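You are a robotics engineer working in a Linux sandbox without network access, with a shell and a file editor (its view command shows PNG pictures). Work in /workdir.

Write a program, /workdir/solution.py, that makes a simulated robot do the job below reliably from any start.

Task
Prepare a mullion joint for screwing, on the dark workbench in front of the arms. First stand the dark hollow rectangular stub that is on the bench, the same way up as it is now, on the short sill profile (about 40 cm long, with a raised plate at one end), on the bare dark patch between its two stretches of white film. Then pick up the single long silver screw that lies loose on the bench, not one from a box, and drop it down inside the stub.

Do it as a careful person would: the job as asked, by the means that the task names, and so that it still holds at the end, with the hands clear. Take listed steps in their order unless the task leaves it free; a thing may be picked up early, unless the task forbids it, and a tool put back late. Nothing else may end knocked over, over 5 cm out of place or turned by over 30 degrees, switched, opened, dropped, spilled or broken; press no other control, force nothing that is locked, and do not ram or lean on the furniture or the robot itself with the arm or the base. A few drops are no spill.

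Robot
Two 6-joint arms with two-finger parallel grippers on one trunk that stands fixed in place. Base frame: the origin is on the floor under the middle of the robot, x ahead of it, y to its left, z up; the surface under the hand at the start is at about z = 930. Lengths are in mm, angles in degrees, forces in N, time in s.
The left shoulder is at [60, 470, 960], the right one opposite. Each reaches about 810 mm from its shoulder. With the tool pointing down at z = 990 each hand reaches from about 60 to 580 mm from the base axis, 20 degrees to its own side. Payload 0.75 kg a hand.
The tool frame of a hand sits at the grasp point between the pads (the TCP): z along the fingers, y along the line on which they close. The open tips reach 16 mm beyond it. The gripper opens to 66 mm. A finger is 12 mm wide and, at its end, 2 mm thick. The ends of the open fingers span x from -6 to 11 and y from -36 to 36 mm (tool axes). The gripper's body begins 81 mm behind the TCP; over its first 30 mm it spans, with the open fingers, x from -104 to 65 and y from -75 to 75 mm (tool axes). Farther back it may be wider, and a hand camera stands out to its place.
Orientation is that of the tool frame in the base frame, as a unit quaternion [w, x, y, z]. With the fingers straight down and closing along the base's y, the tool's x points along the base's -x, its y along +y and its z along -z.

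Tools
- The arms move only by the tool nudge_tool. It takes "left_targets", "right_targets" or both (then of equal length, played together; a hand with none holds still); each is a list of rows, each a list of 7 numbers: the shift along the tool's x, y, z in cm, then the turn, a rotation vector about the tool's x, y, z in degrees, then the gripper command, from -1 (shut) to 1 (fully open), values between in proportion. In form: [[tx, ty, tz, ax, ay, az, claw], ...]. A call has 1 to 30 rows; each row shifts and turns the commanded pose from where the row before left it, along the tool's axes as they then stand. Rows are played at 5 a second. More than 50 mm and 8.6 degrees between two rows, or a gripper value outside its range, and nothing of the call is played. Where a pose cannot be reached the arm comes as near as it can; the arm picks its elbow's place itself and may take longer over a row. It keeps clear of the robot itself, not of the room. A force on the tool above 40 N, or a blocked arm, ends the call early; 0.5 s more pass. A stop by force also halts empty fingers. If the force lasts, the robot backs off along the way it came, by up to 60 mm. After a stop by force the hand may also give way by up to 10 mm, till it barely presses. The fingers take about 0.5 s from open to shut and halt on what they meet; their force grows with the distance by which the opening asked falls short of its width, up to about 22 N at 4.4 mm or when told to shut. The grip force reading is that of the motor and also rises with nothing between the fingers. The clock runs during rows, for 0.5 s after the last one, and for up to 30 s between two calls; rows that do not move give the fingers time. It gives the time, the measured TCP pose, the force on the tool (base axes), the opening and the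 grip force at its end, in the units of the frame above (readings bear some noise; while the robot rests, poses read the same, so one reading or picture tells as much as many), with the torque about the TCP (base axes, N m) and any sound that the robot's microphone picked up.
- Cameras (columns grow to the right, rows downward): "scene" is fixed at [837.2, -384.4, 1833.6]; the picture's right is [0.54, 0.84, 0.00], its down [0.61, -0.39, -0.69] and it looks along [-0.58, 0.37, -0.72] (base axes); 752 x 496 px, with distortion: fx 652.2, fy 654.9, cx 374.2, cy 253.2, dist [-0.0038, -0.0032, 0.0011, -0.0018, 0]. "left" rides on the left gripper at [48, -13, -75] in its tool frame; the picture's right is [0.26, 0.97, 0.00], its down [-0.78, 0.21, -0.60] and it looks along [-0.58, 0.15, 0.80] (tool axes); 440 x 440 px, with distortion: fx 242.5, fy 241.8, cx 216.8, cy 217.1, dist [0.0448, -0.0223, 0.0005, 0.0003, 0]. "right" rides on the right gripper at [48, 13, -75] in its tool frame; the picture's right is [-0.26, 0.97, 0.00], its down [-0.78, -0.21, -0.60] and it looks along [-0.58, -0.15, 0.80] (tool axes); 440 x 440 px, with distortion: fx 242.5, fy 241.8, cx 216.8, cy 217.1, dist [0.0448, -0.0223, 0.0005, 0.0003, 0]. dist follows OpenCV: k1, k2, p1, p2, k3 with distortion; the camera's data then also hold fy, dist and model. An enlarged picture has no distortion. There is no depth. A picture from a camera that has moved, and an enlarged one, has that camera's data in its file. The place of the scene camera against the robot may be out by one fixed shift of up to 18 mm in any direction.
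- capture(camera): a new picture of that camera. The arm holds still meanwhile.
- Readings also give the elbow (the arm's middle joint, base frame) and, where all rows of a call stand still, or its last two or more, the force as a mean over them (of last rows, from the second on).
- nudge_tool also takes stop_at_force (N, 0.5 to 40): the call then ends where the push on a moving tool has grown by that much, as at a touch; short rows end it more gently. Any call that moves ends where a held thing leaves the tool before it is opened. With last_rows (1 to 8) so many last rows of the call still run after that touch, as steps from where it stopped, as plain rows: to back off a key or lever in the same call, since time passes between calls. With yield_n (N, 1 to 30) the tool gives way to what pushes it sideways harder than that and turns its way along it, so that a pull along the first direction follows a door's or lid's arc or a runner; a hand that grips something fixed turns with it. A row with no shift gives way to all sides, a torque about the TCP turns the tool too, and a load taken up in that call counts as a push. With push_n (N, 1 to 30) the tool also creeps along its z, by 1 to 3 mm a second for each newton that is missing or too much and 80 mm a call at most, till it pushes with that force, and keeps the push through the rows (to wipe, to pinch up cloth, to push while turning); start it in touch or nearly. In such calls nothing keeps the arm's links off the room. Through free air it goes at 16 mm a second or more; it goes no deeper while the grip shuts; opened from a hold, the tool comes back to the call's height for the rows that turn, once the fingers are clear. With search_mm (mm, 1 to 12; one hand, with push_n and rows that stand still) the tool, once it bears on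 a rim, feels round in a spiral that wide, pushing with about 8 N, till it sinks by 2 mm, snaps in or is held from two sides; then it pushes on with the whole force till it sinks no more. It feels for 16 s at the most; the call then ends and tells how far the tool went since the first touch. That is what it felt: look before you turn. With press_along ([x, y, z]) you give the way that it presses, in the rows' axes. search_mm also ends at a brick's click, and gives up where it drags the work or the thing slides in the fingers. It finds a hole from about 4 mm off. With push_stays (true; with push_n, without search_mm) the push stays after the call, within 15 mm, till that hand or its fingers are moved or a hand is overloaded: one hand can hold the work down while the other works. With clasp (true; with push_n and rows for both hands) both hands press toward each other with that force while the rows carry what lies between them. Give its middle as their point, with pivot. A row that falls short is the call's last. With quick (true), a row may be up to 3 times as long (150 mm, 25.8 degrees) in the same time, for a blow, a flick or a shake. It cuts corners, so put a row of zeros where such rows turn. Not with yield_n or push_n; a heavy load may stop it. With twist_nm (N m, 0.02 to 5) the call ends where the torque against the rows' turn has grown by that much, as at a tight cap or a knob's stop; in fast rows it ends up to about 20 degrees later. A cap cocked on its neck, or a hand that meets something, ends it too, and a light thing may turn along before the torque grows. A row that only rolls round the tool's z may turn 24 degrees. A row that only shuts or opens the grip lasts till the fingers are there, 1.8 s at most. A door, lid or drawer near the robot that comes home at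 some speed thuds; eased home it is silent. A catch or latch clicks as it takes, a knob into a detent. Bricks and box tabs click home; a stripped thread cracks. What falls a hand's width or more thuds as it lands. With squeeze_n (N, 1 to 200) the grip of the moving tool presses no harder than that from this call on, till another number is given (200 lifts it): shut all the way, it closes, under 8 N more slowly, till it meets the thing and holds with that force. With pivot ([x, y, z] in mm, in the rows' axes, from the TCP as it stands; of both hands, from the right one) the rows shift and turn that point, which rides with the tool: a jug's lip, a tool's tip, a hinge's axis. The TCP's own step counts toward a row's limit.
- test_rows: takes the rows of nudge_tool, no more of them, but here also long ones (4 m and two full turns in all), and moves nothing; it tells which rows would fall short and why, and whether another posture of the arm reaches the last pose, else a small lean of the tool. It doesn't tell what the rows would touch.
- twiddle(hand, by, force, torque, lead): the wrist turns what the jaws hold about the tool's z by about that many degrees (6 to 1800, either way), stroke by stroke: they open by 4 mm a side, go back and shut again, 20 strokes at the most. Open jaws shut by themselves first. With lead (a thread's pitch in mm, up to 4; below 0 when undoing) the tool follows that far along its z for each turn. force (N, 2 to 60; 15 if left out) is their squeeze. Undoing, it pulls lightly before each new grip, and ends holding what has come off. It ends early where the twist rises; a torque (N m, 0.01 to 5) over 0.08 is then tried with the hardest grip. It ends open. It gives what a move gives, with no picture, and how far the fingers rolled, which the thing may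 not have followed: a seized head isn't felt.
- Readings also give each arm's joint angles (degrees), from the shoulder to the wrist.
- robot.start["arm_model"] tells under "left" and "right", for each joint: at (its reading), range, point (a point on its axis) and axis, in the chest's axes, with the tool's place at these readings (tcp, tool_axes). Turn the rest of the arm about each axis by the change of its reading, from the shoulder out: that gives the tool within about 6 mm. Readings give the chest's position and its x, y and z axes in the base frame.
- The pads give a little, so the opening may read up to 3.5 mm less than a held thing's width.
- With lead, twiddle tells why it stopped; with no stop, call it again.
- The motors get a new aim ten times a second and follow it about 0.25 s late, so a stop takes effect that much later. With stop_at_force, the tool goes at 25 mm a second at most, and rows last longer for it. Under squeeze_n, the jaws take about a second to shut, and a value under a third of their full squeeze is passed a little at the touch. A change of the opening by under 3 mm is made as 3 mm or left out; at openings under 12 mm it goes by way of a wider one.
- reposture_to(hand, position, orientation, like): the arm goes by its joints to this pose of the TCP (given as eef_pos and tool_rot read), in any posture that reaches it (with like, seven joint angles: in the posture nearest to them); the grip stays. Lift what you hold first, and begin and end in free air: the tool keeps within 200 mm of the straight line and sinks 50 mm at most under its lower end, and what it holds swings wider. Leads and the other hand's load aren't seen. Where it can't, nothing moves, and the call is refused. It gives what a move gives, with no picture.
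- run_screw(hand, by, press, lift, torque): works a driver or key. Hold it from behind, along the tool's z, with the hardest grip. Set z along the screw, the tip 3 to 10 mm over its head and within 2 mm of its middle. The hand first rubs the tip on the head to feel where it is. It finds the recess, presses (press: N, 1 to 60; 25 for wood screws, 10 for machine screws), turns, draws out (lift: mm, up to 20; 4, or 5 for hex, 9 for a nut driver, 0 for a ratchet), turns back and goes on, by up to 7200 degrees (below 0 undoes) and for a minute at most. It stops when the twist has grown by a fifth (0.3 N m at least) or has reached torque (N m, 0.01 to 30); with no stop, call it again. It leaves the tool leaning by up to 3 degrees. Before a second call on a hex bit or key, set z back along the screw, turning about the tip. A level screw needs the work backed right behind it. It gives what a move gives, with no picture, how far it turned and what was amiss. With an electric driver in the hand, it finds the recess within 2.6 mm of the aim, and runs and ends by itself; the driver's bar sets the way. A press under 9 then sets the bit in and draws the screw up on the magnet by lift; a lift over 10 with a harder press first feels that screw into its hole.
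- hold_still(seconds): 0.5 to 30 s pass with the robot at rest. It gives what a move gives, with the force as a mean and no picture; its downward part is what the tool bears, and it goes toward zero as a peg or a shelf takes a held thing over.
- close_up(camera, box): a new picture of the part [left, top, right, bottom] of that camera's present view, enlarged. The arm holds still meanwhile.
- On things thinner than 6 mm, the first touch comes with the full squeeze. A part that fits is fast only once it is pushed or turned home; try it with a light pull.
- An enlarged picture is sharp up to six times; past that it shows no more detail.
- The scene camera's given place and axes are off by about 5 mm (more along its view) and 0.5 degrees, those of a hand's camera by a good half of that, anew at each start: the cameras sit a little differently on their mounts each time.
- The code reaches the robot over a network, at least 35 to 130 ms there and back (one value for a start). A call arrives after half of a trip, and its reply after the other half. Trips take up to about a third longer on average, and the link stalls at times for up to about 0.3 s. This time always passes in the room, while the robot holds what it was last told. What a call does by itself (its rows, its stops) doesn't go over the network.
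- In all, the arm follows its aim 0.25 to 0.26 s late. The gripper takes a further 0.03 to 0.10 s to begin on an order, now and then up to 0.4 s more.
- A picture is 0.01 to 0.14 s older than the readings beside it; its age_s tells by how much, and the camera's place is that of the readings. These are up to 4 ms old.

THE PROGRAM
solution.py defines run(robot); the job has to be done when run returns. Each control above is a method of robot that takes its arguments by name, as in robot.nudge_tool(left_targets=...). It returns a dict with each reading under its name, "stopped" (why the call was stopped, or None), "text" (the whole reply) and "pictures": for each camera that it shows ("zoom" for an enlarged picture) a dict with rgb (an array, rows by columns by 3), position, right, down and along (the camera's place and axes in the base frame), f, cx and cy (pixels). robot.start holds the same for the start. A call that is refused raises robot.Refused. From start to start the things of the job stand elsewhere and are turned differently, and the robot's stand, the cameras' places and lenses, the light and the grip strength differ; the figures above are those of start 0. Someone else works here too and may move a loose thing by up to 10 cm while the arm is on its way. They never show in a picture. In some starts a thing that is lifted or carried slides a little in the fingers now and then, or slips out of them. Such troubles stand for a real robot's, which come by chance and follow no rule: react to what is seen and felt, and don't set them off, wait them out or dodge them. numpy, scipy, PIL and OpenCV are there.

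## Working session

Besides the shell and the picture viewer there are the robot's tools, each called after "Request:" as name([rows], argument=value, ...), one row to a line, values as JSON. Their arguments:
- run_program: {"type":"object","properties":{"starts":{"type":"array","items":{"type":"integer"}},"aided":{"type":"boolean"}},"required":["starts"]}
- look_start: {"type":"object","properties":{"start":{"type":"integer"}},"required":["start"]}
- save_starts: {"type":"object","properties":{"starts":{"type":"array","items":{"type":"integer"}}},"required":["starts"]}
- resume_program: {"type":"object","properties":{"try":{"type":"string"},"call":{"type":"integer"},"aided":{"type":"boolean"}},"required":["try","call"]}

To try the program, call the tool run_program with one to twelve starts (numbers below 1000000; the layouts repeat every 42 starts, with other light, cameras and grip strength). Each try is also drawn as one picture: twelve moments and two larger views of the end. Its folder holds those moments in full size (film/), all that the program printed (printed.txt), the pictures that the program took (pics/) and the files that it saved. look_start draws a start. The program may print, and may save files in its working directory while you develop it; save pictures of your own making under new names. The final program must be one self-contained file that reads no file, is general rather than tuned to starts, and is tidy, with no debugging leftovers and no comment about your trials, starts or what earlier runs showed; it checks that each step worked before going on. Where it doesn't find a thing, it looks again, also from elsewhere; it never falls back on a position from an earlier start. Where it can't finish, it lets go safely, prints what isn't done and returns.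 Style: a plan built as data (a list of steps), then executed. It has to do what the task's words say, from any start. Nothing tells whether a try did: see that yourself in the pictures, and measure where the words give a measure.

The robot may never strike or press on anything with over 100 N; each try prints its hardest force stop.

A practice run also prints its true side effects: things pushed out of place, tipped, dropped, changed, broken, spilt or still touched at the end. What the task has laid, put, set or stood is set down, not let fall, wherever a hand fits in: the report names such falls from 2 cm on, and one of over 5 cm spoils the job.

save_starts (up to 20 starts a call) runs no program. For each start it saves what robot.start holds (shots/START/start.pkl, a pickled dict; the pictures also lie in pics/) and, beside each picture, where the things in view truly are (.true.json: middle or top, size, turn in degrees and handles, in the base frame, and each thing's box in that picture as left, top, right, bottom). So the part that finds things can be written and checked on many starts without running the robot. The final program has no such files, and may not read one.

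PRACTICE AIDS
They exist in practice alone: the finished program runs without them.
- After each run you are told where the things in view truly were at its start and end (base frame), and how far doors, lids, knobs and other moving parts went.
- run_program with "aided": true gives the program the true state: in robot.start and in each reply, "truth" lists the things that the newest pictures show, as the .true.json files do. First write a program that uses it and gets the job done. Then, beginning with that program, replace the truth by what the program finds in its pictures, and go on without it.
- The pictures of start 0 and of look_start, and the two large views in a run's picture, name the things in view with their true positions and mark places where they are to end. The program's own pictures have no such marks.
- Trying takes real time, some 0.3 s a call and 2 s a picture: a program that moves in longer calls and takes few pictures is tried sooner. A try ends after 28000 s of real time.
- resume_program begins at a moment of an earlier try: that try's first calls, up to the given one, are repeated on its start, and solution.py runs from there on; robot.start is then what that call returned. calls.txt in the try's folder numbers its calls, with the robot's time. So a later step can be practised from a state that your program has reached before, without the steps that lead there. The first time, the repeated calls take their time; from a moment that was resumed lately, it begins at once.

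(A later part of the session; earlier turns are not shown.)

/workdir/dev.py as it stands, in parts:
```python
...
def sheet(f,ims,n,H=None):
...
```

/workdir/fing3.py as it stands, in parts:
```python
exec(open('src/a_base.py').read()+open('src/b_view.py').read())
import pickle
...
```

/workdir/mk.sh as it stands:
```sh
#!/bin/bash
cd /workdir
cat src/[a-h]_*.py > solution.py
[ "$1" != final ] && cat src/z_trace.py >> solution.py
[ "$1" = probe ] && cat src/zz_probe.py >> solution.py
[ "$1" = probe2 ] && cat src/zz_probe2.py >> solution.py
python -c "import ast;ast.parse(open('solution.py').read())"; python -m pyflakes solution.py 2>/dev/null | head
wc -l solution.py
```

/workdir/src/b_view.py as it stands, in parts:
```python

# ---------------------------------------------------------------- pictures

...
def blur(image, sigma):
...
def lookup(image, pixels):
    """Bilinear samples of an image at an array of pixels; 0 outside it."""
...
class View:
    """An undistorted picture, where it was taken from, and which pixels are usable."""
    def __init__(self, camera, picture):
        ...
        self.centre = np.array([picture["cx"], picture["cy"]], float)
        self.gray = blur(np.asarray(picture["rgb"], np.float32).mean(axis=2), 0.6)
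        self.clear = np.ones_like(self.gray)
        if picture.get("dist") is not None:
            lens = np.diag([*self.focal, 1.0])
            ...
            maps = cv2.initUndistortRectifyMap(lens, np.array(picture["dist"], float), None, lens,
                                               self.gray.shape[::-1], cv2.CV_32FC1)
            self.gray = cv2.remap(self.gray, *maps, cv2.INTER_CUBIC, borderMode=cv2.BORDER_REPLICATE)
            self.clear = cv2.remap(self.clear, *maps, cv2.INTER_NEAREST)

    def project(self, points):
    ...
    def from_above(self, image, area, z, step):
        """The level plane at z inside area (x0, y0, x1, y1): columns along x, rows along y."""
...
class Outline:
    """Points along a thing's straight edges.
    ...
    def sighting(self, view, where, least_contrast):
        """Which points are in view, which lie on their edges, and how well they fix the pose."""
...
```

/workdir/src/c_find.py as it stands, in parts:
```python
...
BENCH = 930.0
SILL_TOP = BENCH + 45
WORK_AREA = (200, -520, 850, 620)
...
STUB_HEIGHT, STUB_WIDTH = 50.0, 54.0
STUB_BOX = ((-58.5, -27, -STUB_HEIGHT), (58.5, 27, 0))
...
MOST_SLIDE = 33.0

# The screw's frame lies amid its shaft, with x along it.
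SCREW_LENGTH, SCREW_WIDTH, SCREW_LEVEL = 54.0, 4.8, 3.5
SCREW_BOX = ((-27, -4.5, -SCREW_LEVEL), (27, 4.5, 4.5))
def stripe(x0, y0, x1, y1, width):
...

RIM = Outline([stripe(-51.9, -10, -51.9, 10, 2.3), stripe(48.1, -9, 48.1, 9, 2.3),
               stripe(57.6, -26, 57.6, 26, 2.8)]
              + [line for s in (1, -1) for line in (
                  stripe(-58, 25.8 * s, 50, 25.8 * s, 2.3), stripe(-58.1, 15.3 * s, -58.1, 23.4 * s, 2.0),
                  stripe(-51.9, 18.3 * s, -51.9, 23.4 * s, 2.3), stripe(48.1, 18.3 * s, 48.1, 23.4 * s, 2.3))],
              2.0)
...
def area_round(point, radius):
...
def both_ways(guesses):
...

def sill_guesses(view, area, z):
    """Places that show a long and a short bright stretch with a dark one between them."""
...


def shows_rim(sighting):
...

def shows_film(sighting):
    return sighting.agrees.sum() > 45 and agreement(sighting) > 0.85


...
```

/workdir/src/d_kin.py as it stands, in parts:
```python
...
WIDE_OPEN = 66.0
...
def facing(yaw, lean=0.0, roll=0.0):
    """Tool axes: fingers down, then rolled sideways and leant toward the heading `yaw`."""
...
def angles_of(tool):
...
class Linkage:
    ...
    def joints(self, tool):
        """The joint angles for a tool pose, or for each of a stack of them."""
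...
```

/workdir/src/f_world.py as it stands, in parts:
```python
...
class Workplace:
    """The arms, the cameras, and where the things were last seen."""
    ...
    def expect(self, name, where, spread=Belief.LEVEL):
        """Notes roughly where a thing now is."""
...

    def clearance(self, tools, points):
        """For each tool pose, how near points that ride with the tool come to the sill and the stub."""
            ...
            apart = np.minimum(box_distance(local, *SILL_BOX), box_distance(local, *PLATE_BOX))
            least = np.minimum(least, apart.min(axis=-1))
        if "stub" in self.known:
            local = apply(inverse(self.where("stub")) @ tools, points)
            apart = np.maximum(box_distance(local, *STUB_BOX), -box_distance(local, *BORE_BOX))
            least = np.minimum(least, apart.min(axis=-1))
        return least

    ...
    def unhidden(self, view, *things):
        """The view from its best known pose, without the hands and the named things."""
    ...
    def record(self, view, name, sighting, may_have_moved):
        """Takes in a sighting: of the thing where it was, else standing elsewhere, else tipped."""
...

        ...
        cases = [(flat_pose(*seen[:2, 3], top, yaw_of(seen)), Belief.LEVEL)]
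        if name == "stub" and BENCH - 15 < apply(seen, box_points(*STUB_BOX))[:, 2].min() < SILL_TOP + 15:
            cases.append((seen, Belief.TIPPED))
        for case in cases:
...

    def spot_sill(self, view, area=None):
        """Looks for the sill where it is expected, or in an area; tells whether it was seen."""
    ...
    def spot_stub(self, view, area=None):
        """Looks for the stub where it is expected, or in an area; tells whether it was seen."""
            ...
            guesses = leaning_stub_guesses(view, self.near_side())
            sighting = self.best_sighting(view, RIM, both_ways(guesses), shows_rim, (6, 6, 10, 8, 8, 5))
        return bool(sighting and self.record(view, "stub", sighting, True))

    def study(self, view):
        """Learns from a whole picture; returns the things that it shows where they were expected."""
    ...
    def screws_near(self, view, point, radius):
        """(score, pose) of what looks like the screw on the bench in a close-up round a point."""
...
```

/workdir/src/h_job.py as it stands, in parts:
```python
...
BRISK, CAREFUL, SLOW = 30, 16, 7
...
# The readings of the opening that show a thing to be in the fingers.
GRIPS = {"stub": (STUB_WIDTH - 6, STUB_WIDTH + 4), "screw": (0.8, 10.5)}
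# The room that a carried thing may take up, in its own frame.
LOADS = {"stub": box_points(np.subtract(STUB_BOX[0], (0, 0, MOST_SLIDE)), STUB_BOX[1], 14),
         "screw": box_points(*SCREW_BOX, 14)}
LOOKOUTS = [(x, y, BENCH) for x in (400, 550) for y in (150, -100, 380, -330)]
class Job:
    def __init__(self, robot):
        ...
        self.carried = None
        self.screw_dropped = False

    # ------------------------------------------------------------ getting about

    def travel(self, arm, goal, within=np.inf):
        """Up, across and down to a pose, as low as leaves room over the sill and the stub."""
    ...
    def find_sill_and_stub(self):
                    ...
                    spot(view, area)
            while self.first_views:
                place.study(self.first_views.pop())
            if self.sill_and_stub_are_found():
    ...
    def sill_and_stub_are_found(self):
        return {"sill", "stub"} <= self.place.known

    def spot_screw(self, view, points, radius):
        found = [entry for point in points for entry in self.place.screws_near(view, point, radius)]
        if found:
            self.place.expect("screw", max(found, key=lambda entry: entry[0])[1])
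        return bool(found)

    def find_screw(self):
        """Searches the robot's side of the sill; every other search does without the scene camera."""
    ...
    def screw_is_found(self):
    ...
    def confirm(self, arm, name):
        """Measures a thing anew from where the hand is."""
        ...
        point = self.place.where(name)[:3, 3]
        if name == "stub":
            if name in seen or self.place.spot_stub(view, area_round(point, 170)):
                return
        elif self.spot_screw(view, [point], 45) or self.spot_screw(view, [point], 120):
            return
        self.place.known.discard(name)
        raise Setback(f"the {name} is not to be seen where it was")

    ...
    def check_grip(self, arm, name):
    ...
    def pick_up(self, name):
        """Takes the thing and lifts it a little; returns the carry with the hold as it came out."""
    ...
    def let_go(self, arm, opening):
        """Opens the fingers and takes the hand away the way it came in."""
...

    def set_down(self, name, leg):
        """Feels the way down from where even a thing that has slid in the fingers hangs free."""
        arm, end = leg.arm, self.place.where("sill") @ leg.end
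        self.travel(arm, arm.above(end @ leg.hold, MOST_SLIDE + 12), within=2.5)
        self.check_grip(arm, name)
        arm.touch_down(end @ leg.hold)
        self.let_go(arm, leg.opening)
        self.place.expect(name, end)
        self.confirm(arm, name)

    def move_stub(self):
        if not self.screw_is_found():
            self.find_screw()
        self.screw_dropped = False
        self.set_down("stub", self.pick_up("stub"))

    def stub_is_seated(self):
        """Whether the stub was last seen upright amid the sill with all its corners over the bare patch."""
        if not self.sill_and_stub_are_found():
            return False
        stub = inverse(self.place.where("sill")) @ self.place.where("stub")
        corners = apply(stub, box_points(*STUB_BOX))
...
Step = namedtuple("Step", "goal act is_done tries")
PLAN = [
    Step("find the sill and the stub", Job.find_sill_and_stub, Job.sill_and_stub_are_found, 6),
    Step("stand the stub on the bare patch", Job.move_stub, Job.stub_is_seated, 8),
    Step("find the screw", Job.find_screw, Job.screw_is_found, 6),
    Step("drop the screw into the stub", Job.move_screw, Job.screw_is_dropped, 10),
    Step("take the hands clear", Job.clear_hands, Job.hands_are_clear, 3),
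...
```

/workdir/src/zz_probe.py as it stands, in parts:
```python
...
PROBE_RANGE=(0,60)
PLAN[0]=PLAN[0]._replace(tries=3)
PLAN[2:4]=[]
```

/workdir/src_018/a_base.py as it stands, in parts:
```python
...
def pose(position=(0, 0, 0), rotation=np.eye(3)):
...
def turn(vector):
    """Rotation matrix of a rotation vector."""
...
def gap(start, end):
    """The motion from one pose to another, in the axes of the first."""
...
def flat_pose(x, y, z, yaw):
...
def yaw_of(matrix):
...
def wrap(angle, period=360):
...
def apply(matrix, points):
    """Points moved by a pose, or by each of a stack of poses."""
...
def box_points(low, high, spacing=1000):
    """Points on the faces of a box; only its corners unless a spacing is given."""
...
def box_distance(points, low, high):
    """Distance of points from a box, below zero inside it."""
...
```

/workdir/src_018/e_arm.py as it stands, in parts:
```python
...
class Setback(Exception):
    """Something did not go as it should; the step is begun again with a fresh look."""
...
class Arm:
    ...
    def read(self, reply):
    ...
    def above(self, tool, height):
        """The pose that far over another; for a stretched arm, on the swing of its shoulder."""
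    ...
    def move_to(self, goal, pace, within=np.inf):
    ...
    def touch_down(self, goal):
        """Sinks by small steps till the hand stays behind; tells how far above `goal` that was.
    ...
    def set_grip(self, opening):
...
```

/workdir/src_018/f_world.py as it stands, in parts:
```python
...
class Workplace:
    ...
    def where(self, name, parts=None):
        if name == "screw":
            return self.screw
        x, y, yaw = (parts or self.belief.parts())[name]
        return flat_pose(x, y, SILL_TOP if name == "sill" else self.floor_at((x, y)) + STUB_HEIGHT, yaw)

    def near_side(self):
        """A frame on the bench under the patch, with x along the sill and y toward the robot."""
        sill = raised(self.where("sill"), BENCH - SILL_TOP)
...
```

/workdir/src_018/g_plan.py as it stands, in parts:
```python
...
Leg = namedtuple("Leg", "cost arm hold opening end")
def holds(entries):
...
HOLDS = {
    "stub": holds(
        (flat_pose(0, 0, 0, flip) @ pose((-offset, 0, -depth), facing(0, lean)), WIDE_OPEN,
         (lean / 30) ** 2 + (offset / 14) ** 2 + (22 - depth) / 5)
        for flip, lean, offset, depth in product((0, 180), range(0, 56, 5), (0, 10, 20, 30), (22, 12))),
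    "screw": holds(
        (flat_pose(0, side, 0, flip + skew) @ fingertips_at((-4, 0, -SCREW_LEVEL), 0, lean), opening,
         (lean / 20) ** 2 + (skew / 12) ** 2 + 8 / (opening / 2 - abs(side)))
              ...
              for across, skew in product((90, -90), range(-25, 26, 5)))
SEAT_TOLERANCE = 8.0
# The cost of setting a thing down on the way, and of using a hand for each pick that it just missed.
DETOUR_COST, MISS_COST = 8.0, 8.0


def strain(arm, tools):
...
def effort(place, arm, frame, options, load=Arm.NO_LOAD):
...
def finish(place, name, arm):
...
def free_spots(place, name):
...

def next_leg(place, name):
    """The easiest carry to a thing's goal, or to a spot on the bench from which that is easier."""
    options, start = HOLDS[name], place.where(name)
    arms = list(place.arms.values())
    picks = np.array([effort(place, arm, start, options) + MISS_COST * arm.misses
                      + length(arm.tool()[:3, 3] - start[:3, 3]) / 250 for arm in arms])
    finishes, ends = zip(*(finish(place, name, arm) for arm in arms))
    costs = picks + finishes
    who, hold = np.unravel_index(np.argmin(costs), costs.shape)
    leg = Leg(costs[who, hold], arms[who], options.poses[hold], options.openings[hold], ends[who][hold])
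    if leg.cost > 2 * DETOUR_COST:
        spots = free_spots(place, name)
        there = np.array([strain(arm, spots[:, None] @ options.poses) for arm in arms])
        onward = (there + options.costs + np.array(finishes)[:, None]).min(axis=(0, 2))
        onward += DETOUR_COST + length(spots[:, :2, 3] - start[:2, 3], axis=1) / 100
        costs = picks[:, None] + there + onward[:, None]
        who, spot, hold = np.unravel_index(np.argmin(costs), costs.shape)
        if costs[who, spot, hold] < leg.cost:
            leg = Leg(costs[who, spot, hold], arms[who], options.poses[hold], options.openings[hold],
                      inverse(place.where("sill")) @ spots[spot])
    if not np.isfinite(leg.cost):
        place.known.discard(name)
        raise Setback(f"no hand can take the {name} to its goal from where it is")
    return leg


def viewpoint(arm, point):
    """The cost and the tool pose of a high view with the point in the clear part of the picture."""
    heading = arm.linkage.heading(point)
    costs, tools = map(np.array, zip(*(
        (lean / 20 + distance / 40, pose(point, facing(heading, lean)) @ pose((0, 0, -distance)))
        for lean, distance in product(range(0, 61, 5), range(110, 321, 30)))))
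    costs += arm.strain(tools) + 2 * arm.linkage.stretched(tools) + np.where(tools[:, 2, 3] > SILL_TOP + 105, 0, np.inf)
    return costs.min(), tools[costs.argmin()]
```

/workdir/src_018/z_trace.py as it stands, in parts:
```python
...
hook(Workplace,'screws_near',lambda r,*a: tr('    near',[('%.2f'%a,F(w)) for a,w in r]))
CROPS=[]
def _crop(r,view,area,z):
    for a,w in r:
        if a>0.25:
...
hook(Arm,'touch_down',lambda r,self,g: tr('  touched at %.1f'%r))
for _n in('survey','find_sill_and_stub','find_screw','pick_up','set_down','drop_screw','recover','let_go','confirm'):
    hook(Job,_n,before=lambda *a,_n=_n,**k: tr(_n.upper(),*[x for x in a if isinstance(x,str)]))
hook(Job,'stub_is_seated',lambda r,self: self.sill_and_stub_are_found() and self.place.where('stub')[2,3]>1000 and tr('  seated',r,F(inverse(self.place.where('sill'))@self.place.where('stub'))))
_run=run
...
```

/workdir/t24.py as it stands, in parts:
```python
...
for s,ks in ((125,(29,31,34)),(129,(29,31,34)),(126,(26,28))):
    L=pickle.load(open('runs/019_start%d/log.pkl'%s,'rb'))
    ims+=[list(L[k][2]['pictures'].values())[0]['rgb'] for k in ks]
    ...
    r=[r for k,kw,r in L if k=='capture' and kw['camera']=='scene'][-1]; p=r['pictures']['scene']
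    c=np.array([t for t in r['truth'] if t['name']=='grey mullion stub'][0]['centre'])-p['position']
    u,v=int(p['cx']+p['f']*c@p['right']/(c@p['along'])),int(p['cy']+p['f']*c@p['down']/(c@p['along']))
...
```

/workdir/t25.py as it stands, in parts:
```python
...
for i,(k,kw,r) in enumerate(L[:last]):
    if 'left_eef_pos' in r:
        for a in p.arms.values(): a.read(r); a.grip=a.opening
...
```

View /workdir/v/a.png

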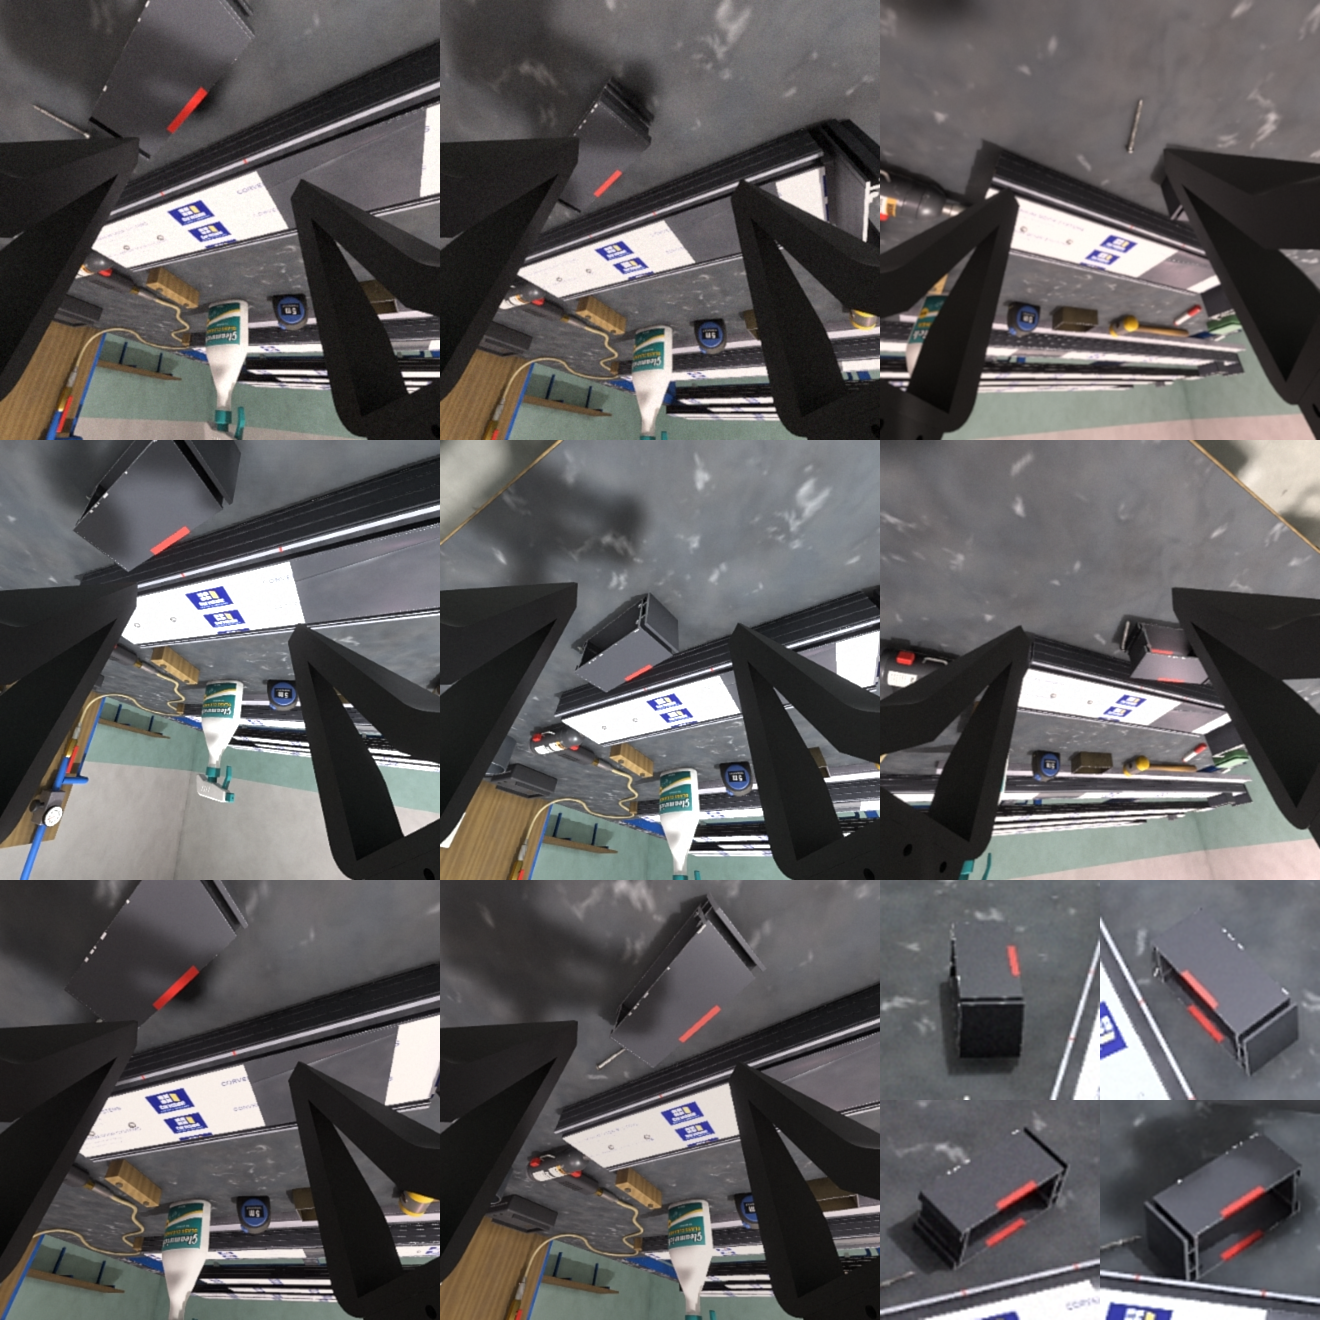

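```bash
cd /workdir; python - <<'E'
def sub(f,a,b):
    s=open(f).read(); assert s.count(a)==1,(f,a,s.count(a)); open(f,'w').write(s.replace(a,b))
f='src/b_view.py'
sub(f,'''        self.gray = blur(np.asarray(picture["rgb"], np.float32).mean(axis=2), 0.6)
        self.clear = np.ones_like(self.gray)
''','''        rgb = blur(np.asarray(picture["rgb"], np.float32), 0.6)
        self.clear = np.ones(rgb.shape[:2], np.float32)
''')
sub(f,'''                                               self.gray.shape[::-1], cv2.CV_32FC1)
            self.gray = cv2.remap(self.gray, *maps, cv2.INTER_CUBIC, borderMode=cv2.BORDER_REPLICATE)
            self.clear = cv2.remap(self.clear, *maps, cv2.INTER_NEAREST)
''','''                                               self.clear.shape[::-1], cv2.CV_32FC1)
            rgb = cv2.remap(rgb, *maps, cv2.INTER_CUBIC, borderMode=cv2.BORDER_REPLICATE)
            self.clear = cv2.remap(self.clear, *maps, cv2.INTER_NEAREST)
        self.gray = rgb.mean(axis=2)
        self.redness = (rgb[..., 0] - rgb[..., 1:].max(axis=2)) / (np.abs(rgb[..., 0]) + 30)
''')
E
cat > t26.py <<'E'
exec(open('dev.py').read())
import sys
ims=[]
for run_ in sys.argv[1:]:
    L=pickle.load(open(run_+'/log.pkl','rb'))
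    class R: start=L[0][2]
    p=Workplace(R)
    for i,(k,kw,r) in enumerate(L):
        if 'left_eef_pos' in r:
            for a in p.arms.values(): a.read(r); a.grip=a.opening
        if k!='capture': continue
        c=kw['camera']; v=View(c,r['pictures'][c])
        T=[x for x in r['truth'] if x['name']=='grey mullion stub']; B=[x for x in r['truth'] if x['name']=='grey mullion stub bore']
        if i<20:
            if 'stub' not in p.rough: p.spot_stub(v,WORK_AREA); p.spot_sill(v,WORK_AREA)
            else: p.study(v)
            continue
        p.known.discard('stub'); p.study(v)
        if not T or T[0]['tilt']<80: continue
        v=p.unhidden(v); z=984; area=WORK_AREA
        red,clear=v.from_above(v.redness,area,z,1); g,_=v.from_above(np.log(v.gray+15),area,z,1)
        for cc in cv2.findContours(((red>0.3)&clear).astype(np.uint8),cv2.RETR_EXTERNAL,cv2.CHAIN_APPROX_SIMPLE)[0]:
            (x,y),(w,h),a=cv2.minAreaRect(cc)
            if h>w: w,h,a=h,w,a+90
            d=np.array([x+area[0],y+area[1]])-T[0]['centre'][:2]
            if w>20 and w<60 and h<14:
                loc=turn((0,0,-T[0]['yaw']))[:2,:2]@d
                print(run_[-3:],i,c,'%.0f x %.0f'%(w,h),'dyaw %.0f'%wrap(a-T[0]['yaw'],180),loc,end=' | ')
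                if length(d)<40:
                    W=flat_pose(x+area[0],y+area[1],z,a)
                    if (inverse(W)@[*T[0]['centre'],1])[1]<0: W=W@flat_pose(0,0,0,180)
                    X,Y=np.meshgrid(np.arange(-70,70),np.arange(-65,65)); px=v.project(apply(W,np.stack([X,Y,0*X],-1)))
                    ims.append(np.repeat((255*(np.maximum(lookup(v.gray,px),0)/200)**.8*(0.4+0.6*lookup(v.clear,px)))[...,None],3,2))
    print()
sheet('v/a.png',ims,8,170)
E
python t26.py runs/019_start{125,126,129,130}
```

```text
125 24 scene 30 x 6 dyaw 72 [-402.7  517.8] | 125 24 scene 28 x 6 dyaw -22 [-161.5  505.8] | 125 24 scene 41 x 7 dyaw 0 [-0.8 18.2] | 125 24 scene 23 x 13 dyaw 72 [404.7  91.9] | 125 26 scene 32 x 6 dyaw 72 [-402.7  517.8] | 125 26 scene 29 x 6 dyaw -22 [-161.   505.7] | 125 26 scene 40 x 7 dyaw 0 [-1.2 18.5] | 125 26 scene 22 x 13 dyaw 72 [404.9  92.4] | 125 29 left 42 x 7 dyaw -0 [ 0. 19.] | 125 29 left 38 x 7 dyaw 14 [301.9  90.4] | 125 31 left 42 x 7 dyaw 0 [ 0.5 18.8] | 125 31 left 38 x 12 dyaw 17 [303.5  87.6] | 125 34 right 21 x 7 dyaw 68 [351.1  68.4] | 125 35 scene 23 x 4 dyaw 72 [-405.   513.8] | 125 35 scene 28 x 6 dyaw -23 [-163.2  507.1] | 125 35 scene 40 x 7 dyaw 0 [-1.4 20.1] | 125 35 scene 23 x 13 dyaw 72 [403.7  95.4] | 125 37 scene 23 x 5 dyaw 72 [-404.6  513.7] | 125 37 scene 28 x 6 dyaw -23 [-163.1  507.1] | 125 37 scene 40 x 7 dyaw 0 [-1.4 20.1] | 125 37 scene 23 x 13 dyaw 72 [403.7  95.4] | 125 40 left 42 x 7 dyaw 0 [-0.2 20.7] | 125 40 left 33 x 4 dyaw 17 [299.7  94.4] | 125 42 left 42 x 7 dyaw 0 [-0.2 20.4] | 125 42 left 38 x 14 dyaw 13 [302.1  88.6] | 
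126 22 scene 42 x 11 dyaw -0 [ -2.4 -32.2] | 126 22 scene 38 x 8 dyaw 1 [-34.2 -52.4] | 126 24 scene 41 x 12 dyaw 0 [ -2.8 -32.8] | 126 24 scene 40 x 8 dyaw -1 [-34.5 -52.1] | 126 26 left 41 x 7 dyaw -0 [ -3.2 -31. ] | 126 28 left 41 x 7 dyaw 1 [ -3.2 -30.7] | 126 37 right 23 x 12 dyaw -79 [-403.4    2.6] | 126 48 left 21 x 8 dyaw -71 [ 329.8 -337.3] | 126 52 scene 41 x 11 dyaw -2 [ -3.6 -31.5] | 126 52 scene 39 x 8 dyaw -0 [-35.3 -51. ] | 126 54 scene 41 x 11 dyaw -2 [ -3.4 -31.5] | 126 54 scene 39 x 8 dyaw -0 [-35.3 -51.1] | 126 56 left 42 x 7 dyaw -0 [ -3.7 -30.3] | 126 58 left 40 x 6 dyaw -0 [ -3.7 -29.9] | 126 78 left 25 x 9 dyaw -71 [ 330.4 -338.1] | 
129 24 scene 24 x 10 dyaw -13 [-297.2  -78.1] | 129 27 scene 38 x 8 dyaw -0 [ 27.4 -43.6] | 129 27 scene 38 x 8 dyaw 1 [  2.1 -30.9] | 129 27 scene 24 x 10 dyaw -13 [-297.2  -78.1] | 129 29 left 41 x 7 dyaw -1 [  1.4 -29.7] | 129 31 left 41 x 9 dyaw -0 [  0.6 -30.6] | 129 31 left 23 x 3 dyaw 23 [-249.6  -49. ] | 129 34 right 37 x 9 dyaw -2 [ -0.6 -31.8] | 129 34 right 26 x 6 dyaw -1 [-44.6  24.1] | 129 34 right 21 x 7 dyaw 35 [-307.   -22.7] | 129 43 left 42 x 7 dyaw 1 [  0.3 -27.9] | 129 55 scene 38 x 8 dyaw -1 [ 25.9 -41.4] | 129 55 scene 38 x 8 dyaw 1 [  0.2 -28.5] | 129 55 scene 24 x 10 dyaw -13 [-299.4  -74.6] | 129 57 scene 38 x 8 dyaw -0 [ 25.7 -41.3] | 129 57 scene 37 x 8 dyaw 1 [  0.3 -28.5] | 129 57 scene 24 x 10 dyaw -13 [-299.4  -74.6] | 129 59 left 41 x 7 dyaw -0 [ -0.4 -27.8] | 129 61 left 41 x 9 dyaw -1 [ -0.9 -28.8] | 129 64 right 28 x 4 dyaw -6 [  3.  -31.3] | 129 64 right 23 x 5 dyaw -2 [-44.4  27.1] | 
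130 27 scene 37 x 9 dyaw 0 [15.6 50.5] | 130 27 scene 41 x 11 dyaw -0 [-11.   19.6] | 130 28 scene 37 x 9 dyaw 0 [15.6 50.4] | 130 28 scene 41 x 11 dyaw -0 [-11.1  19.5] | 
```

View /workdir/v/a.png

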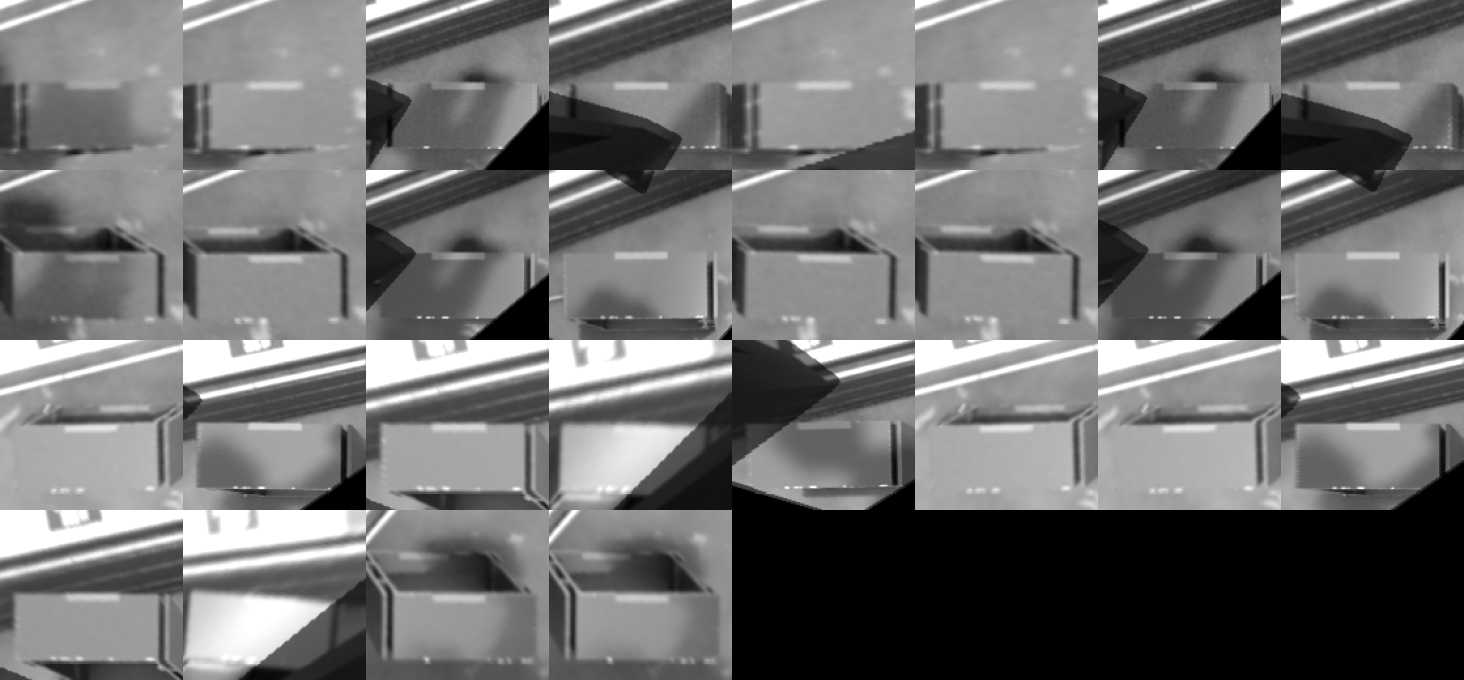

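```bash
cd /workdir; python - <<'E'
def sub(f,a,b):
    s=open(f).read(); assert s.count(a)==1,(f,a,s.count(a)); open(f,'w').write(s.replace(a,b))
f='src/c_find.py'
sub(f,'''# The screw's frame lies amid its shaft''','''# A stub on its side is a thing of its own. Its frame lies amid the upper wall, with y toward its foot.
FALLEN_BOX = ((-58.5, -STUB_HEIGHT / 2, -STUB_WIDTH), (58.5, STUB_HEIGHT / 2, 0))
MARK_LENGTH, MARK_OFFSET = 40.5, 22.0

# The screw's frame lies amid its shaft''')
sub(f,'''def sill_guesses(view, area, z):''','''def fallen_stubs_in(view, area):
    """(score, pose) of red marks like the one at the stub's foot, by how dark the slot at the wall's end is."""
    top = BENCH + STUB_WIDTH
    redness, clear = view.from_above(view.redness, area, top, 1)
    x, y = np.meshgrid(np.arange(-66, 67), np.arange(-18, 19))
    found = []
    for blob in cv2.findContours(np.uint8((redness > 0.3) & clear), cv2.RETR_EXTERNAL, cv2.CHAIN_APPROX_SIMPLE)[0]:
        middle, size, yaw = cv2.minAreaRect(blob)
        if abs(max(size) - MARK_LENGTH) < 4 and min(size) < 12:
            for mark in both_ways([flat_pose(*np.add(area[:2], middle), top, yaw + 90 * (size[0] < size[1]))]):
                where = mark @ pose((0, -MARK_OFFSET, 0))
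                shade = np.log(np.abs(lookup(view.gray, view.project(apply(where, np.dstack([x, y, 0 * x]))))) + 15)
                dips = np.median(np.minimum(shade[:, :-10], shade[:, 10:]) - shade[:, 5:-5], axis=0)
                found.append((max(*dips[:16], *dips[-16:]), where))
    return found


def sill_guesses(view, area, z):''')
sub(f,'''def shows_film(sighting):''','''def shows_rim_squarely(sighting):
    camera = inverse(sighting.relative)[:3, 3]
    return shows_rim(sighting) and camera[2] > 0.5 * length(camera)


def shows_film(sighting):''')
f='src/f_world.py'
sub(f,'''            least = np.minimum(least, apart.min(axis=-1))
        return least
''','''            least = np.minimum(least, apart.min(axis=-1))
        if "fallen stub" in self.known:
            local = apply(inverse(self.where("fallen stub")) @ tools, points)
            least = np.minimum(least, box_distance(local, *FALLEN_BOX).min(axis=-1))
        return least
''')
sub(f,'''        if name == "stub" and BENCH - 15 < apply(seen, box_points(*STUB_BOX))[:, 2].min() < SILL_TOP + 15:
''','''        if name == "stub" and shows_rim_squarely(sighting):
''')
sub(f,'''both_ways(guesses), shows_rim, (6, 6, 10, 8, 8, 5))
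        return bool(sighting and self.record(view, "stub", sighting, True))
''','''both_ways(guesses), shows_rim_squarely, (6, 6, 10, 8, 8, 5))
        return bool(sighting and self.record(view, "stub", sighting, True))

    def spot_fallen_stub(self, view, area):
        """Looks for the stub on its side; where it was seen before, the mark alone will do."""
        def as_before(where):
            change = gap(self.where("fallen stub"), where)
            return length(change[:3]) < 20 and length(change[3:]) < 10

        found = [(score, where) for score, where in fallen_stubs_in(self.unhidden(view), area)
                 if score > 0.25 or "fallen stub" in self.known and as_before(where)]
        return self.expect_best("fallen stub", found)
''')
sub(f,'''    def clearance(self, tools, points):''','''    def expect_best(self, name, found):
        """Notes the best of some (score, pose) entries; tells whether there was one."""
        if found:
            self.expect(name, max(found, key=lambda entry: entry[0])[1])
        return bool(found)

    def clearance(self, tools, points):''')
f='src/g_plan.py'
sub(f,'''    "screw": holds(
''','''    "fallen stub": holds(
        (flat_pose(0, 0, 0, flip) @ pose((0, 0, -12), facing(0, lean)), WIDE_OPEN, (lean / 30) ** 2)
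        for flip, lean in product((0, 180), range(0, 46, 15))),
    "screw": holds(
''')
sub(f,'''SEAT_TOLERANCE = 8.0
''','''SEAT_TOLERANCE = 8.0
# A fallen stub on the edge of its foot and well past the point of balance, in the frame that it settles in.
ON_EDGE = pose((0, -STUB_WIDTH / 2, -STUB_HEIGHT), turn((-57, 0, 0))) @ pose((0, -STUB_HEIGHT / 2, STUB_WIDTH))
''')
s=open(f).read()
a=s.index('def next_leg('); b=s.index('def viewpoint(')
s=s[:a]+'''def next_leg(place, name):
    """The easiest carry to a thing's goal, or to a spot on the bench from which that is easier."""
    options, start = HOLDS[name], place.where(name)
    arms = list(place.arms.values())
    picks = np.array([effort(place, arm, start, options) + MISS_COST * arm.misses
                      + length(arm.tool()[:3, 3] - start[:3, 3]) / 250 for arm in arms])

    def by_way_of(spots, costs):
        costs = costs + picks[:, None] + length(spots[:, :2, 3] - start[:2, 3], axis=1)[:, None] / 100
        who, spot, hold = np.unravel_index(np.argmin(costs), costs.shape)
        return Leg(costs[who, spot, hold], arms[who], options.poses[hold], options.openings[hold],
                   inverse(place.where("sill")) @ spots[spot])

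    if name == "fallen stub":
        spots = free_spots(place, "stub") @ ON_EDGE
        leg = by_way_of(spots, np.array([[effort(place, arm, spot, options) for spot in spots] for arm in arms]))
    else:
        finishes, ends = zip(*(finish(place, name, arm) for arm in arms))
        costs = picks + finishes
        who, hold = np.unravel_index(np.argmin(costs), costs.shape)
        leg = Leg(costs[who, hold], arms[who], options.poses[hold], options.openings[hold], ends[who][hold])
        if leg.cost > 2 * DETOUR_COST:
            spots = free_spots(place, name)
            there = np.array([strain(arm, spots[:, None] @ options.poses) for arm in arms])
            onward = (there + options.costs + np.array(finishes)[:, None]).min(axis=(0, 2))
            leg = min(leg, by_way_of(spots, there + onward[:, None] + DETOUR_COST), key=lambda each: each.cost)
    if not np.isfinite(leg.cost):
        place.known.discard(name)
        raise Setback(f"no hand can take the {name} to its goal from where it is")
    return leg


'''+s[b:]
open(f,'w').write(s)
f='src/h_job.py'
sub(f,'''GRIPS = {"stub": (STUB_WIDTH - 6, STUB_WIDTH + 4), "screw": (0.8, 10.5)}''',
'''GRIPS = {"stub": (STUB_WIDTH - 6, STUB_WIDTH + 4), "fallen stub": (STUB_HEIGHT - 6, STUB_HEIGHT + 4),
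         "screw": (0.8, 10.5)}''')
sub(f,'''         "screw": box_points(*SCREW_BOX, 14)}''','''         "fallen stub": box_points(*FALLEN_BOX, 14), "screw": box_points(*SCREW_BOX, 14)}''')
sub(f,'''        self.screw_dropped = False

    # ----''','''        self.stub_set_down = self.screw_dropped = False

    # ----''')
sub(f,'''            while self.first_views:
''','''            if "stub" not in place.known:
                place.spot_fallen_stub(view, area)
            while self.first_views:
''')
sub(f,'''        return {"sill", "stub"} <= self.place.known

    def spot_screw(self, view, points, radius):
        found = [entry for point in points for entry in self.place.screws_near(view, point, radius)]
        if found:
            self.place.expect("screw", max(found, key=lambda entry: entry[0])[1])
        return bool(found)
''','''        return "sill" in self.place.known and bool(self.place.known & {"stub", "fallen stub"})

    def spot_screw(self, view, points, radius):
        found = [entry for point in points for entry in self.place.screws_near(view, point, radius)]
        return self.place.expect_best("screw", found)
''')
sub(f,'''        elif self.spot_screw(view, [point], 45)''','''        elif name == "fallen stub":
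            if self.place.spot_fallen_stub(view, area_round(point, 170)):
                return
        elif self.spot_screw(view, [point], 45)''')
sub(f,'''        if name == "stub":
            arm.move_to(tool, SLOW, within=2)
        else:
            arm.move_to(arm.above(tool, 14), SLOW, within=1.5)
            if arm.touch_down(tool) > 9:
                raise Setback("the fingers stopped above the bench")
''','''        if name == "screw":
            arm.move_to(arm.above(tool, 14), SLOW, within=1.5)
            if arm.touch_down(tool) > 9:
                raise Setback("the fingers stopped above the bench")
        else:
            arm.move_to(tool, SLOW, within=2)
''')
sub(f,'''    def set_down(self, name, leg):
        """Feels the way down from where even a thing that has slid in the fingers hangs free."""
        arm, end = leg.arm, self.place.where("sill") @ leg.end
        self.travel(arm, arm.above(end @ leg.hold, MOST_SLIDE + 12), within=2.5)
        self.check_grip(arm, name)
        arm.touch_down(end @ leg.hold)
        self.let_go(arm, leg.opening)
        self.place.expect(name, end)
        self.confirm(arm, name)

    def move_stub(self):
        if not self.screw_is_found():
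            self.find_screw()
        self.screw_dropped = False
        self.set_down("stub", self.pick_up("stub"))

    def stub_is_seated(self):
        """Whether the stub was last seen upright amid the sill with all its corners over the bare patch."""
        if not self.sill_and_stub_are_found():
            return False
''','''    def carry(self, name, leg):
        """Goes to the carry's end, and feels the way down from where even a thing that has slid hangs free."""
        tool = self.place.where("sill") @ leg.end @ leg.hold
        self.travel(leg.arm, leg.arm.above(tool, MOST_SLIDE + 12), within=2.5)
        self.check_grip(leg.arm, name)
        leg.arm.touch_down(tool)

    def set_down(self, name, leg):
        self.carry(name, leg)
        self.let_go(leg.arm, leg.opening)
        self.place.expect(name, self.place.where("sill") @ leg.end)
        self.confirm(leg.arm, name)

    def right_stub(self):
        """Stands the fallen stub on an edge and draws the fingers out, so that it settles on its foot."""
        leg = self.pick_up("fallen stub")
        self.carry("fallen stub", leg)
        leg.arm.set_grip(WIDE_OPEN)
        leg.arm.move_to(leg.arm.tool() @ pose((0, 0, -45)), SLOW)
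        self.let_go(leg.arm, WIDE_OPEN)

    def stub_is_right_way_up(self):
        return "stub" in self.place.known

    def move_stub(self):
        if not self.screw_is_found():
            self.find_screw()
        self.stub_set_down = self.screw_dropped = False
        self.set_down("stub", self.pick_up("stub"))
        self.stub_set_down = True

    def stub_is_seated(self):
        """Whether the stub was set down, and last seen upright amid the sill and wholly over the patch."""
        if not (self.stub_set_down and {"sill", "stub"} <= self.place.known):
            return False
''')
sub(f,'''Job.sill_and_stub_are_found, 6),
''','''Job.sill_and_stub_are_found, 10),
    Step("have the stub the right way up", Job.right_stub, Job.stub_is_right_way_up, 4),
''')
sub('src/z_trace.py',"self.sill_and_stub_are_found() and","'stub' in self.place.known and")
sub('src/z_trace.py',"'set_down','drop_screw'","'set_down','right_stub','drop_screw'")
sub('src/z_trace.py',"CROPS=[]\n","CROPS=[]\nhook(None,'fallen_stubs_in',lambda r,v,a: tr('    fallen',v.camera,[('%.2f'%a,F(w)) for a,w in r]))\n")
sub('src/zz_probe.py',"PLAN[0]=PLAN[0]._replace(tries=3)\nPLAN[2:4]=[]","PLAN[0]=PLAN[0]._replace(tries=5)\nPLAN[3:5]=[]")
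E
cat > t25.py <<'E'
# replays the pictures of a run, then searches the later ones for the stub
exec(open('dev.py').read())
import sys
for run_ in sys.argv[1:]:
  L=pickle.load(open(run_+'/log.pkl','rb'))
  class R: start=L[0][2]
  p=Workplace(R); print(run_); planned=False
  for i,(k,kw,r) in enumerate(L[:48]):
    if 'left_eef_pos' in r:
        for a in p.arms.values(): a.read(r); a.grip=a.opening
    if k!='capture': continue
    c=kw['camera']; v=View(c,r['pictures'][c])
    if i<20:
        if 'stub' not in p.rough: p.spot_stub(v,WORK_AREA); p.spot_sill(v,WORK_AREA)
        else: p.study(v)
    else:
        p.known-={'stub','fallen stub'}; p.study(v)
        ok=p.spot_stub(v,WORK_AREA)
        T=[(x['centre'],x['yaw'],x['tilt']) for x in r['truth'] if x['name']=='grey mullion stub']
        w=p.where('stub'); f=fallen_stubs_in(p.unhidden(v),WORK_AREA)
        print(i,c,ok,T if not planned else '',*((apply(w,[(0,0,-25)])[0],round(yaw_of(w)),round(np.degrees(np.arccos(min(1,w[2,2]))))) if ok else ()),['%.2f %.0f %.0f %.0f'%(s,*w[:2,3],yaw_of(w)) for s,w in f])
        if not planned and (ok or p.spot_fallen_stub(v,WORK_AREA)):
            planned=True; t=time.time(); n='stub' if ok else 'fallen stub'
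            try:
                g=next_leg(p,n); e=p.where('sill')@g.end@g.hold; print('   leg',g.arm.side,'%.1f'%g.cost,angles_of(g.hold),e[:3,3],angles_of(e),g.arm.linkage.joints(e),'%.1fs'%(time.time()-t))
            except Setback as e: print(e)
E
python t25.py runs/019_start{125,126,129,130,132} runs/018_start110
```

```text
runs/019_start125
24 scene False [([405.0, 73.0, 957.0], -72.0, 90)] ['-0.00 443 86 108', '0.45 401 72 -72']
   leg left 7.0 [ 0. 15.  0.] [337.9 157.  973.8] [-47.7   8.1 -57.9] [-25.6  33.4  83.7 -54.4  89.   41.1] 0.5s
26 scene False  ['-0.00 443 87 108', '0.43 401 73 -72']
29 left False  ['-0.00 444 86 108', '0.61 402 72 -72', '-0.00 603 -174 122', '0.01 566 -198 -58']
31 left True  [ 479.6  131.4 1033.3] 90 63 ['-0.01 444 85 108', '0.69 402 71 -72', '-0.00 600 -176 125', '0.01 564 -201 -55']
34 right True  [ 479.3  -89.4 1013.3] -90 34 []
35 scene False  ['-0.00 445 88 108', '0.45 403 74 -72']
37 scene False  ['-0.01 445 88 108', '0.45 403 74 -72']
40 left False  ['0.00 446 87 108', '0.22 404 73 -72']
42 left True  [ 481.3  130.1 1032.3] 90 64 ['-0.01 445 86 108', '0.70 403 72 -72']
45 right False  []
runs/019_start126
22 scene False [([399.0, 168.0, 957.0], 110.0, 90)] ['0.02 451 184 110', '0.92 409 169 -70', '0.00 480 162 111', '0.25 439 146 -69']
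   leg left 6.1 [ 0. -0.  0.] [351.6 256.9 973.8] [-30.2  -0.  -57. ] [-10.3  24.3  97.1 -52.1  87.7  36.5] 0.5s
24 scene False  ['0.00 451 184 110', '1.00 410 169 -70', '0.00 481 161 109', '0.23 439 146 -71']
26 left False  ['0.01 450 183 110', '0.92 409 168 -70']
28 left False  ['0.00 450 183 111', '1.23 408 168 -69']
31 right False  []
34 left False  []
37 right False  []
40 left False  []
44 right False  []
runs/019_start129
24 scene False [([475.0, 66.0, 957.0], 103.0, 90)] []
27 scene False [([475.0, 66.0, 957.0], 103.0, 90)] ['-0.01 533 107 103', '0.08 490 98 -77', '-0.00 526 80 104', '0.83 483 70 -76']
   leg left 11.5 [ 0. 30.  0.] [396.9 111.1 973.8] [-34.1  15.8 -60.6] [-25.8  38.2  78.  -64.5  77.6  41.2] 0.5s
29 left False  ['-0.01 525 79 102', '1.21 482 69 -78']
31 left False  ['-0.03 526 78 103', '0.87 483 69 -77']
34 right False  ['-0.01 528 77 101', '-0.02 485 68 -79']
37 left False  []
40 right False  []
43 left False  ['-0.01 523 78 104', '1.18 481 67 -76']
47 right False  []
runs/019_start130
27 scene False [([399.0, -49.0, 957.0], -41.0, 90)] ['-0.00 458 -4 139', '0.16 429 -38 -41', '-0.01 418 -10 139', '1.11 389 -44 -41']
   leg left 10.2 [ 0. 30.  0.] [329.5  11.7 973.8] [-34.4  15.8 -60.6] [-40.9  38.   78.3 -69.4  65.3  35.9] 0.4s
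28 scene False  ['-0.00 458 -5 139', '0.16 430 -38 -41', '-0.01 418 -10 139', '1.11 389 -44 -41']
runs/019_start132
24 scene False [([455.0, 156.0, 984.0], -12.0, 32)] []
25 scene False [([455.0, 156.0, 984.0], -12.0, 32)] []
runs/018_start110
24 scene False [([507.0, 243.0, 988.0], 161.0, 43)] []
27 scene False [([507.0, 243.0, 988.0], 161.0, 43)] []
29 left True [([507.0, 243.0, 988.0], 161.0, 43)] [511.8 252.7 982.5] 160 46 ['-0.01 593 -119 128', '-0.01 558 -146 -52']
   leg left 13.4 [180.  25.   0.] [ 588.4  260.9 1003. ] [ 0.3 25.   0. ] [-25.3  38.7  54.1  11.6  64.8 -28.4] 0.0s
32 right False  []
35 left False  []
38 right False  []
41 left True  [508.9 249.4 985.9] 161 44 ['0.00 520 284 178', '0.01 519 240 -2']
45 right False  []
```

```bash
cd /workdir; python - <<'E'
s=open('t25.py').read().replace("import sys\n","import sys\n_s=shows_rim_squarely\ndef shows_rim_squarely(g):\n    ok=_s(g)\n    if ok: print('     ',[(int(g.agrees[RIM.line==k].sum()),int(g.seen[RIM.line==k].sum())) for k in range(RIM.line.max()+1)])\n    return ok\n",1)
open('t27.py','w').write(s)
E
python t27.py runs/019_start125 runs/018_start110 | grep -E -B1 'True' | cut -c1-150
```

```text
      [(1, 10), (0, 0), (0, 0), (54, 54), (0, 4), (0, 3), (0, 0), (47, 47), (0, 4), (0, 3), (0, 0)]
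31 left True  [ 479.6  131.4 1033.3] 90 63 ['-0.01 444 85 108', '0.69 402 71 -72', '-0.00 600 -176 125', '0.01 564 -201 -55']
--
      [(3, 10), (0, 0), (0, 0), (42, 42), (0, 4), (0, 3), (0, 0), (53, 53), (0, 4), (0, 3), (0, 0)]
34 right True  [ 479.3  -89.4 1013.3] -90 34 []
--
      [(1, 10), (0, 0), (0, 0), (54, 54), (0, 4), (0, 3), (0, 0), (47, 47), (0, 4), (0, 3), (0, 0)]
42 left True  [ 481.3  130.1 1032.3] 90 64 ['-0.01 445 86 108', '0.70 403 72 -72']
--
      [(0, 0), (9, 9), (26, 26), (34, 34), (0, 0), (0, 0), (3, 3), (48, 48), (0, 0), (0, 0), (3, 3)]
29 left True [([507.0, 243.0, 988.0], 161.0, 43)] [511.8 252.7 982.5] 160 46 ['-0.01 593 -119 128', '-0.01 558 -146 -52']
--
      [(10, 10), (0, 0), (0, 0), (41, 41), (4, 4), (3, 3), (0, 0), (34, 34), (4, 4), (3, 3), (0, 0)]
41 left True  [508.9 249.4 985.9] 161 44 ['0.00 520 284 178', '0.01 519 240 -2']
```

```bash
cd /workdir; python - <<'E'
def sub(f,a,b):
    s=open(f).read(); assert s.count(a)==1,(f,a,s.count(a)); open(f,'w').write(s.replace(a,b))
f='src/c_find.py'
sub(f,'''    camera = inverse(sighting.relative)[:3, 3]
    return shows_rim(sighting) and camera[2] > 0.5 * length(camera)
''','''    """Whether it shows the rim from in front and with an end wall, unlike the rails along the sill."""
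    camera = inverse(sighting.relative)[:3, 3]
    return shows_rim(sighting) and camera[2] > 0.5 * length(camera) and sighting.agrees[RIM.line < 3].sum() >= 8
''')
sub(f,'''RIM = Outline([stripe(-51.9''','''# The first three lines are end walls.
RIM = Outline([stripe(-51.9''')
sub('src/f_world.py','score > 0.25 or','score > 0.3 or')
E
./mk.sh probe
```

```text
1483 solution.py
```

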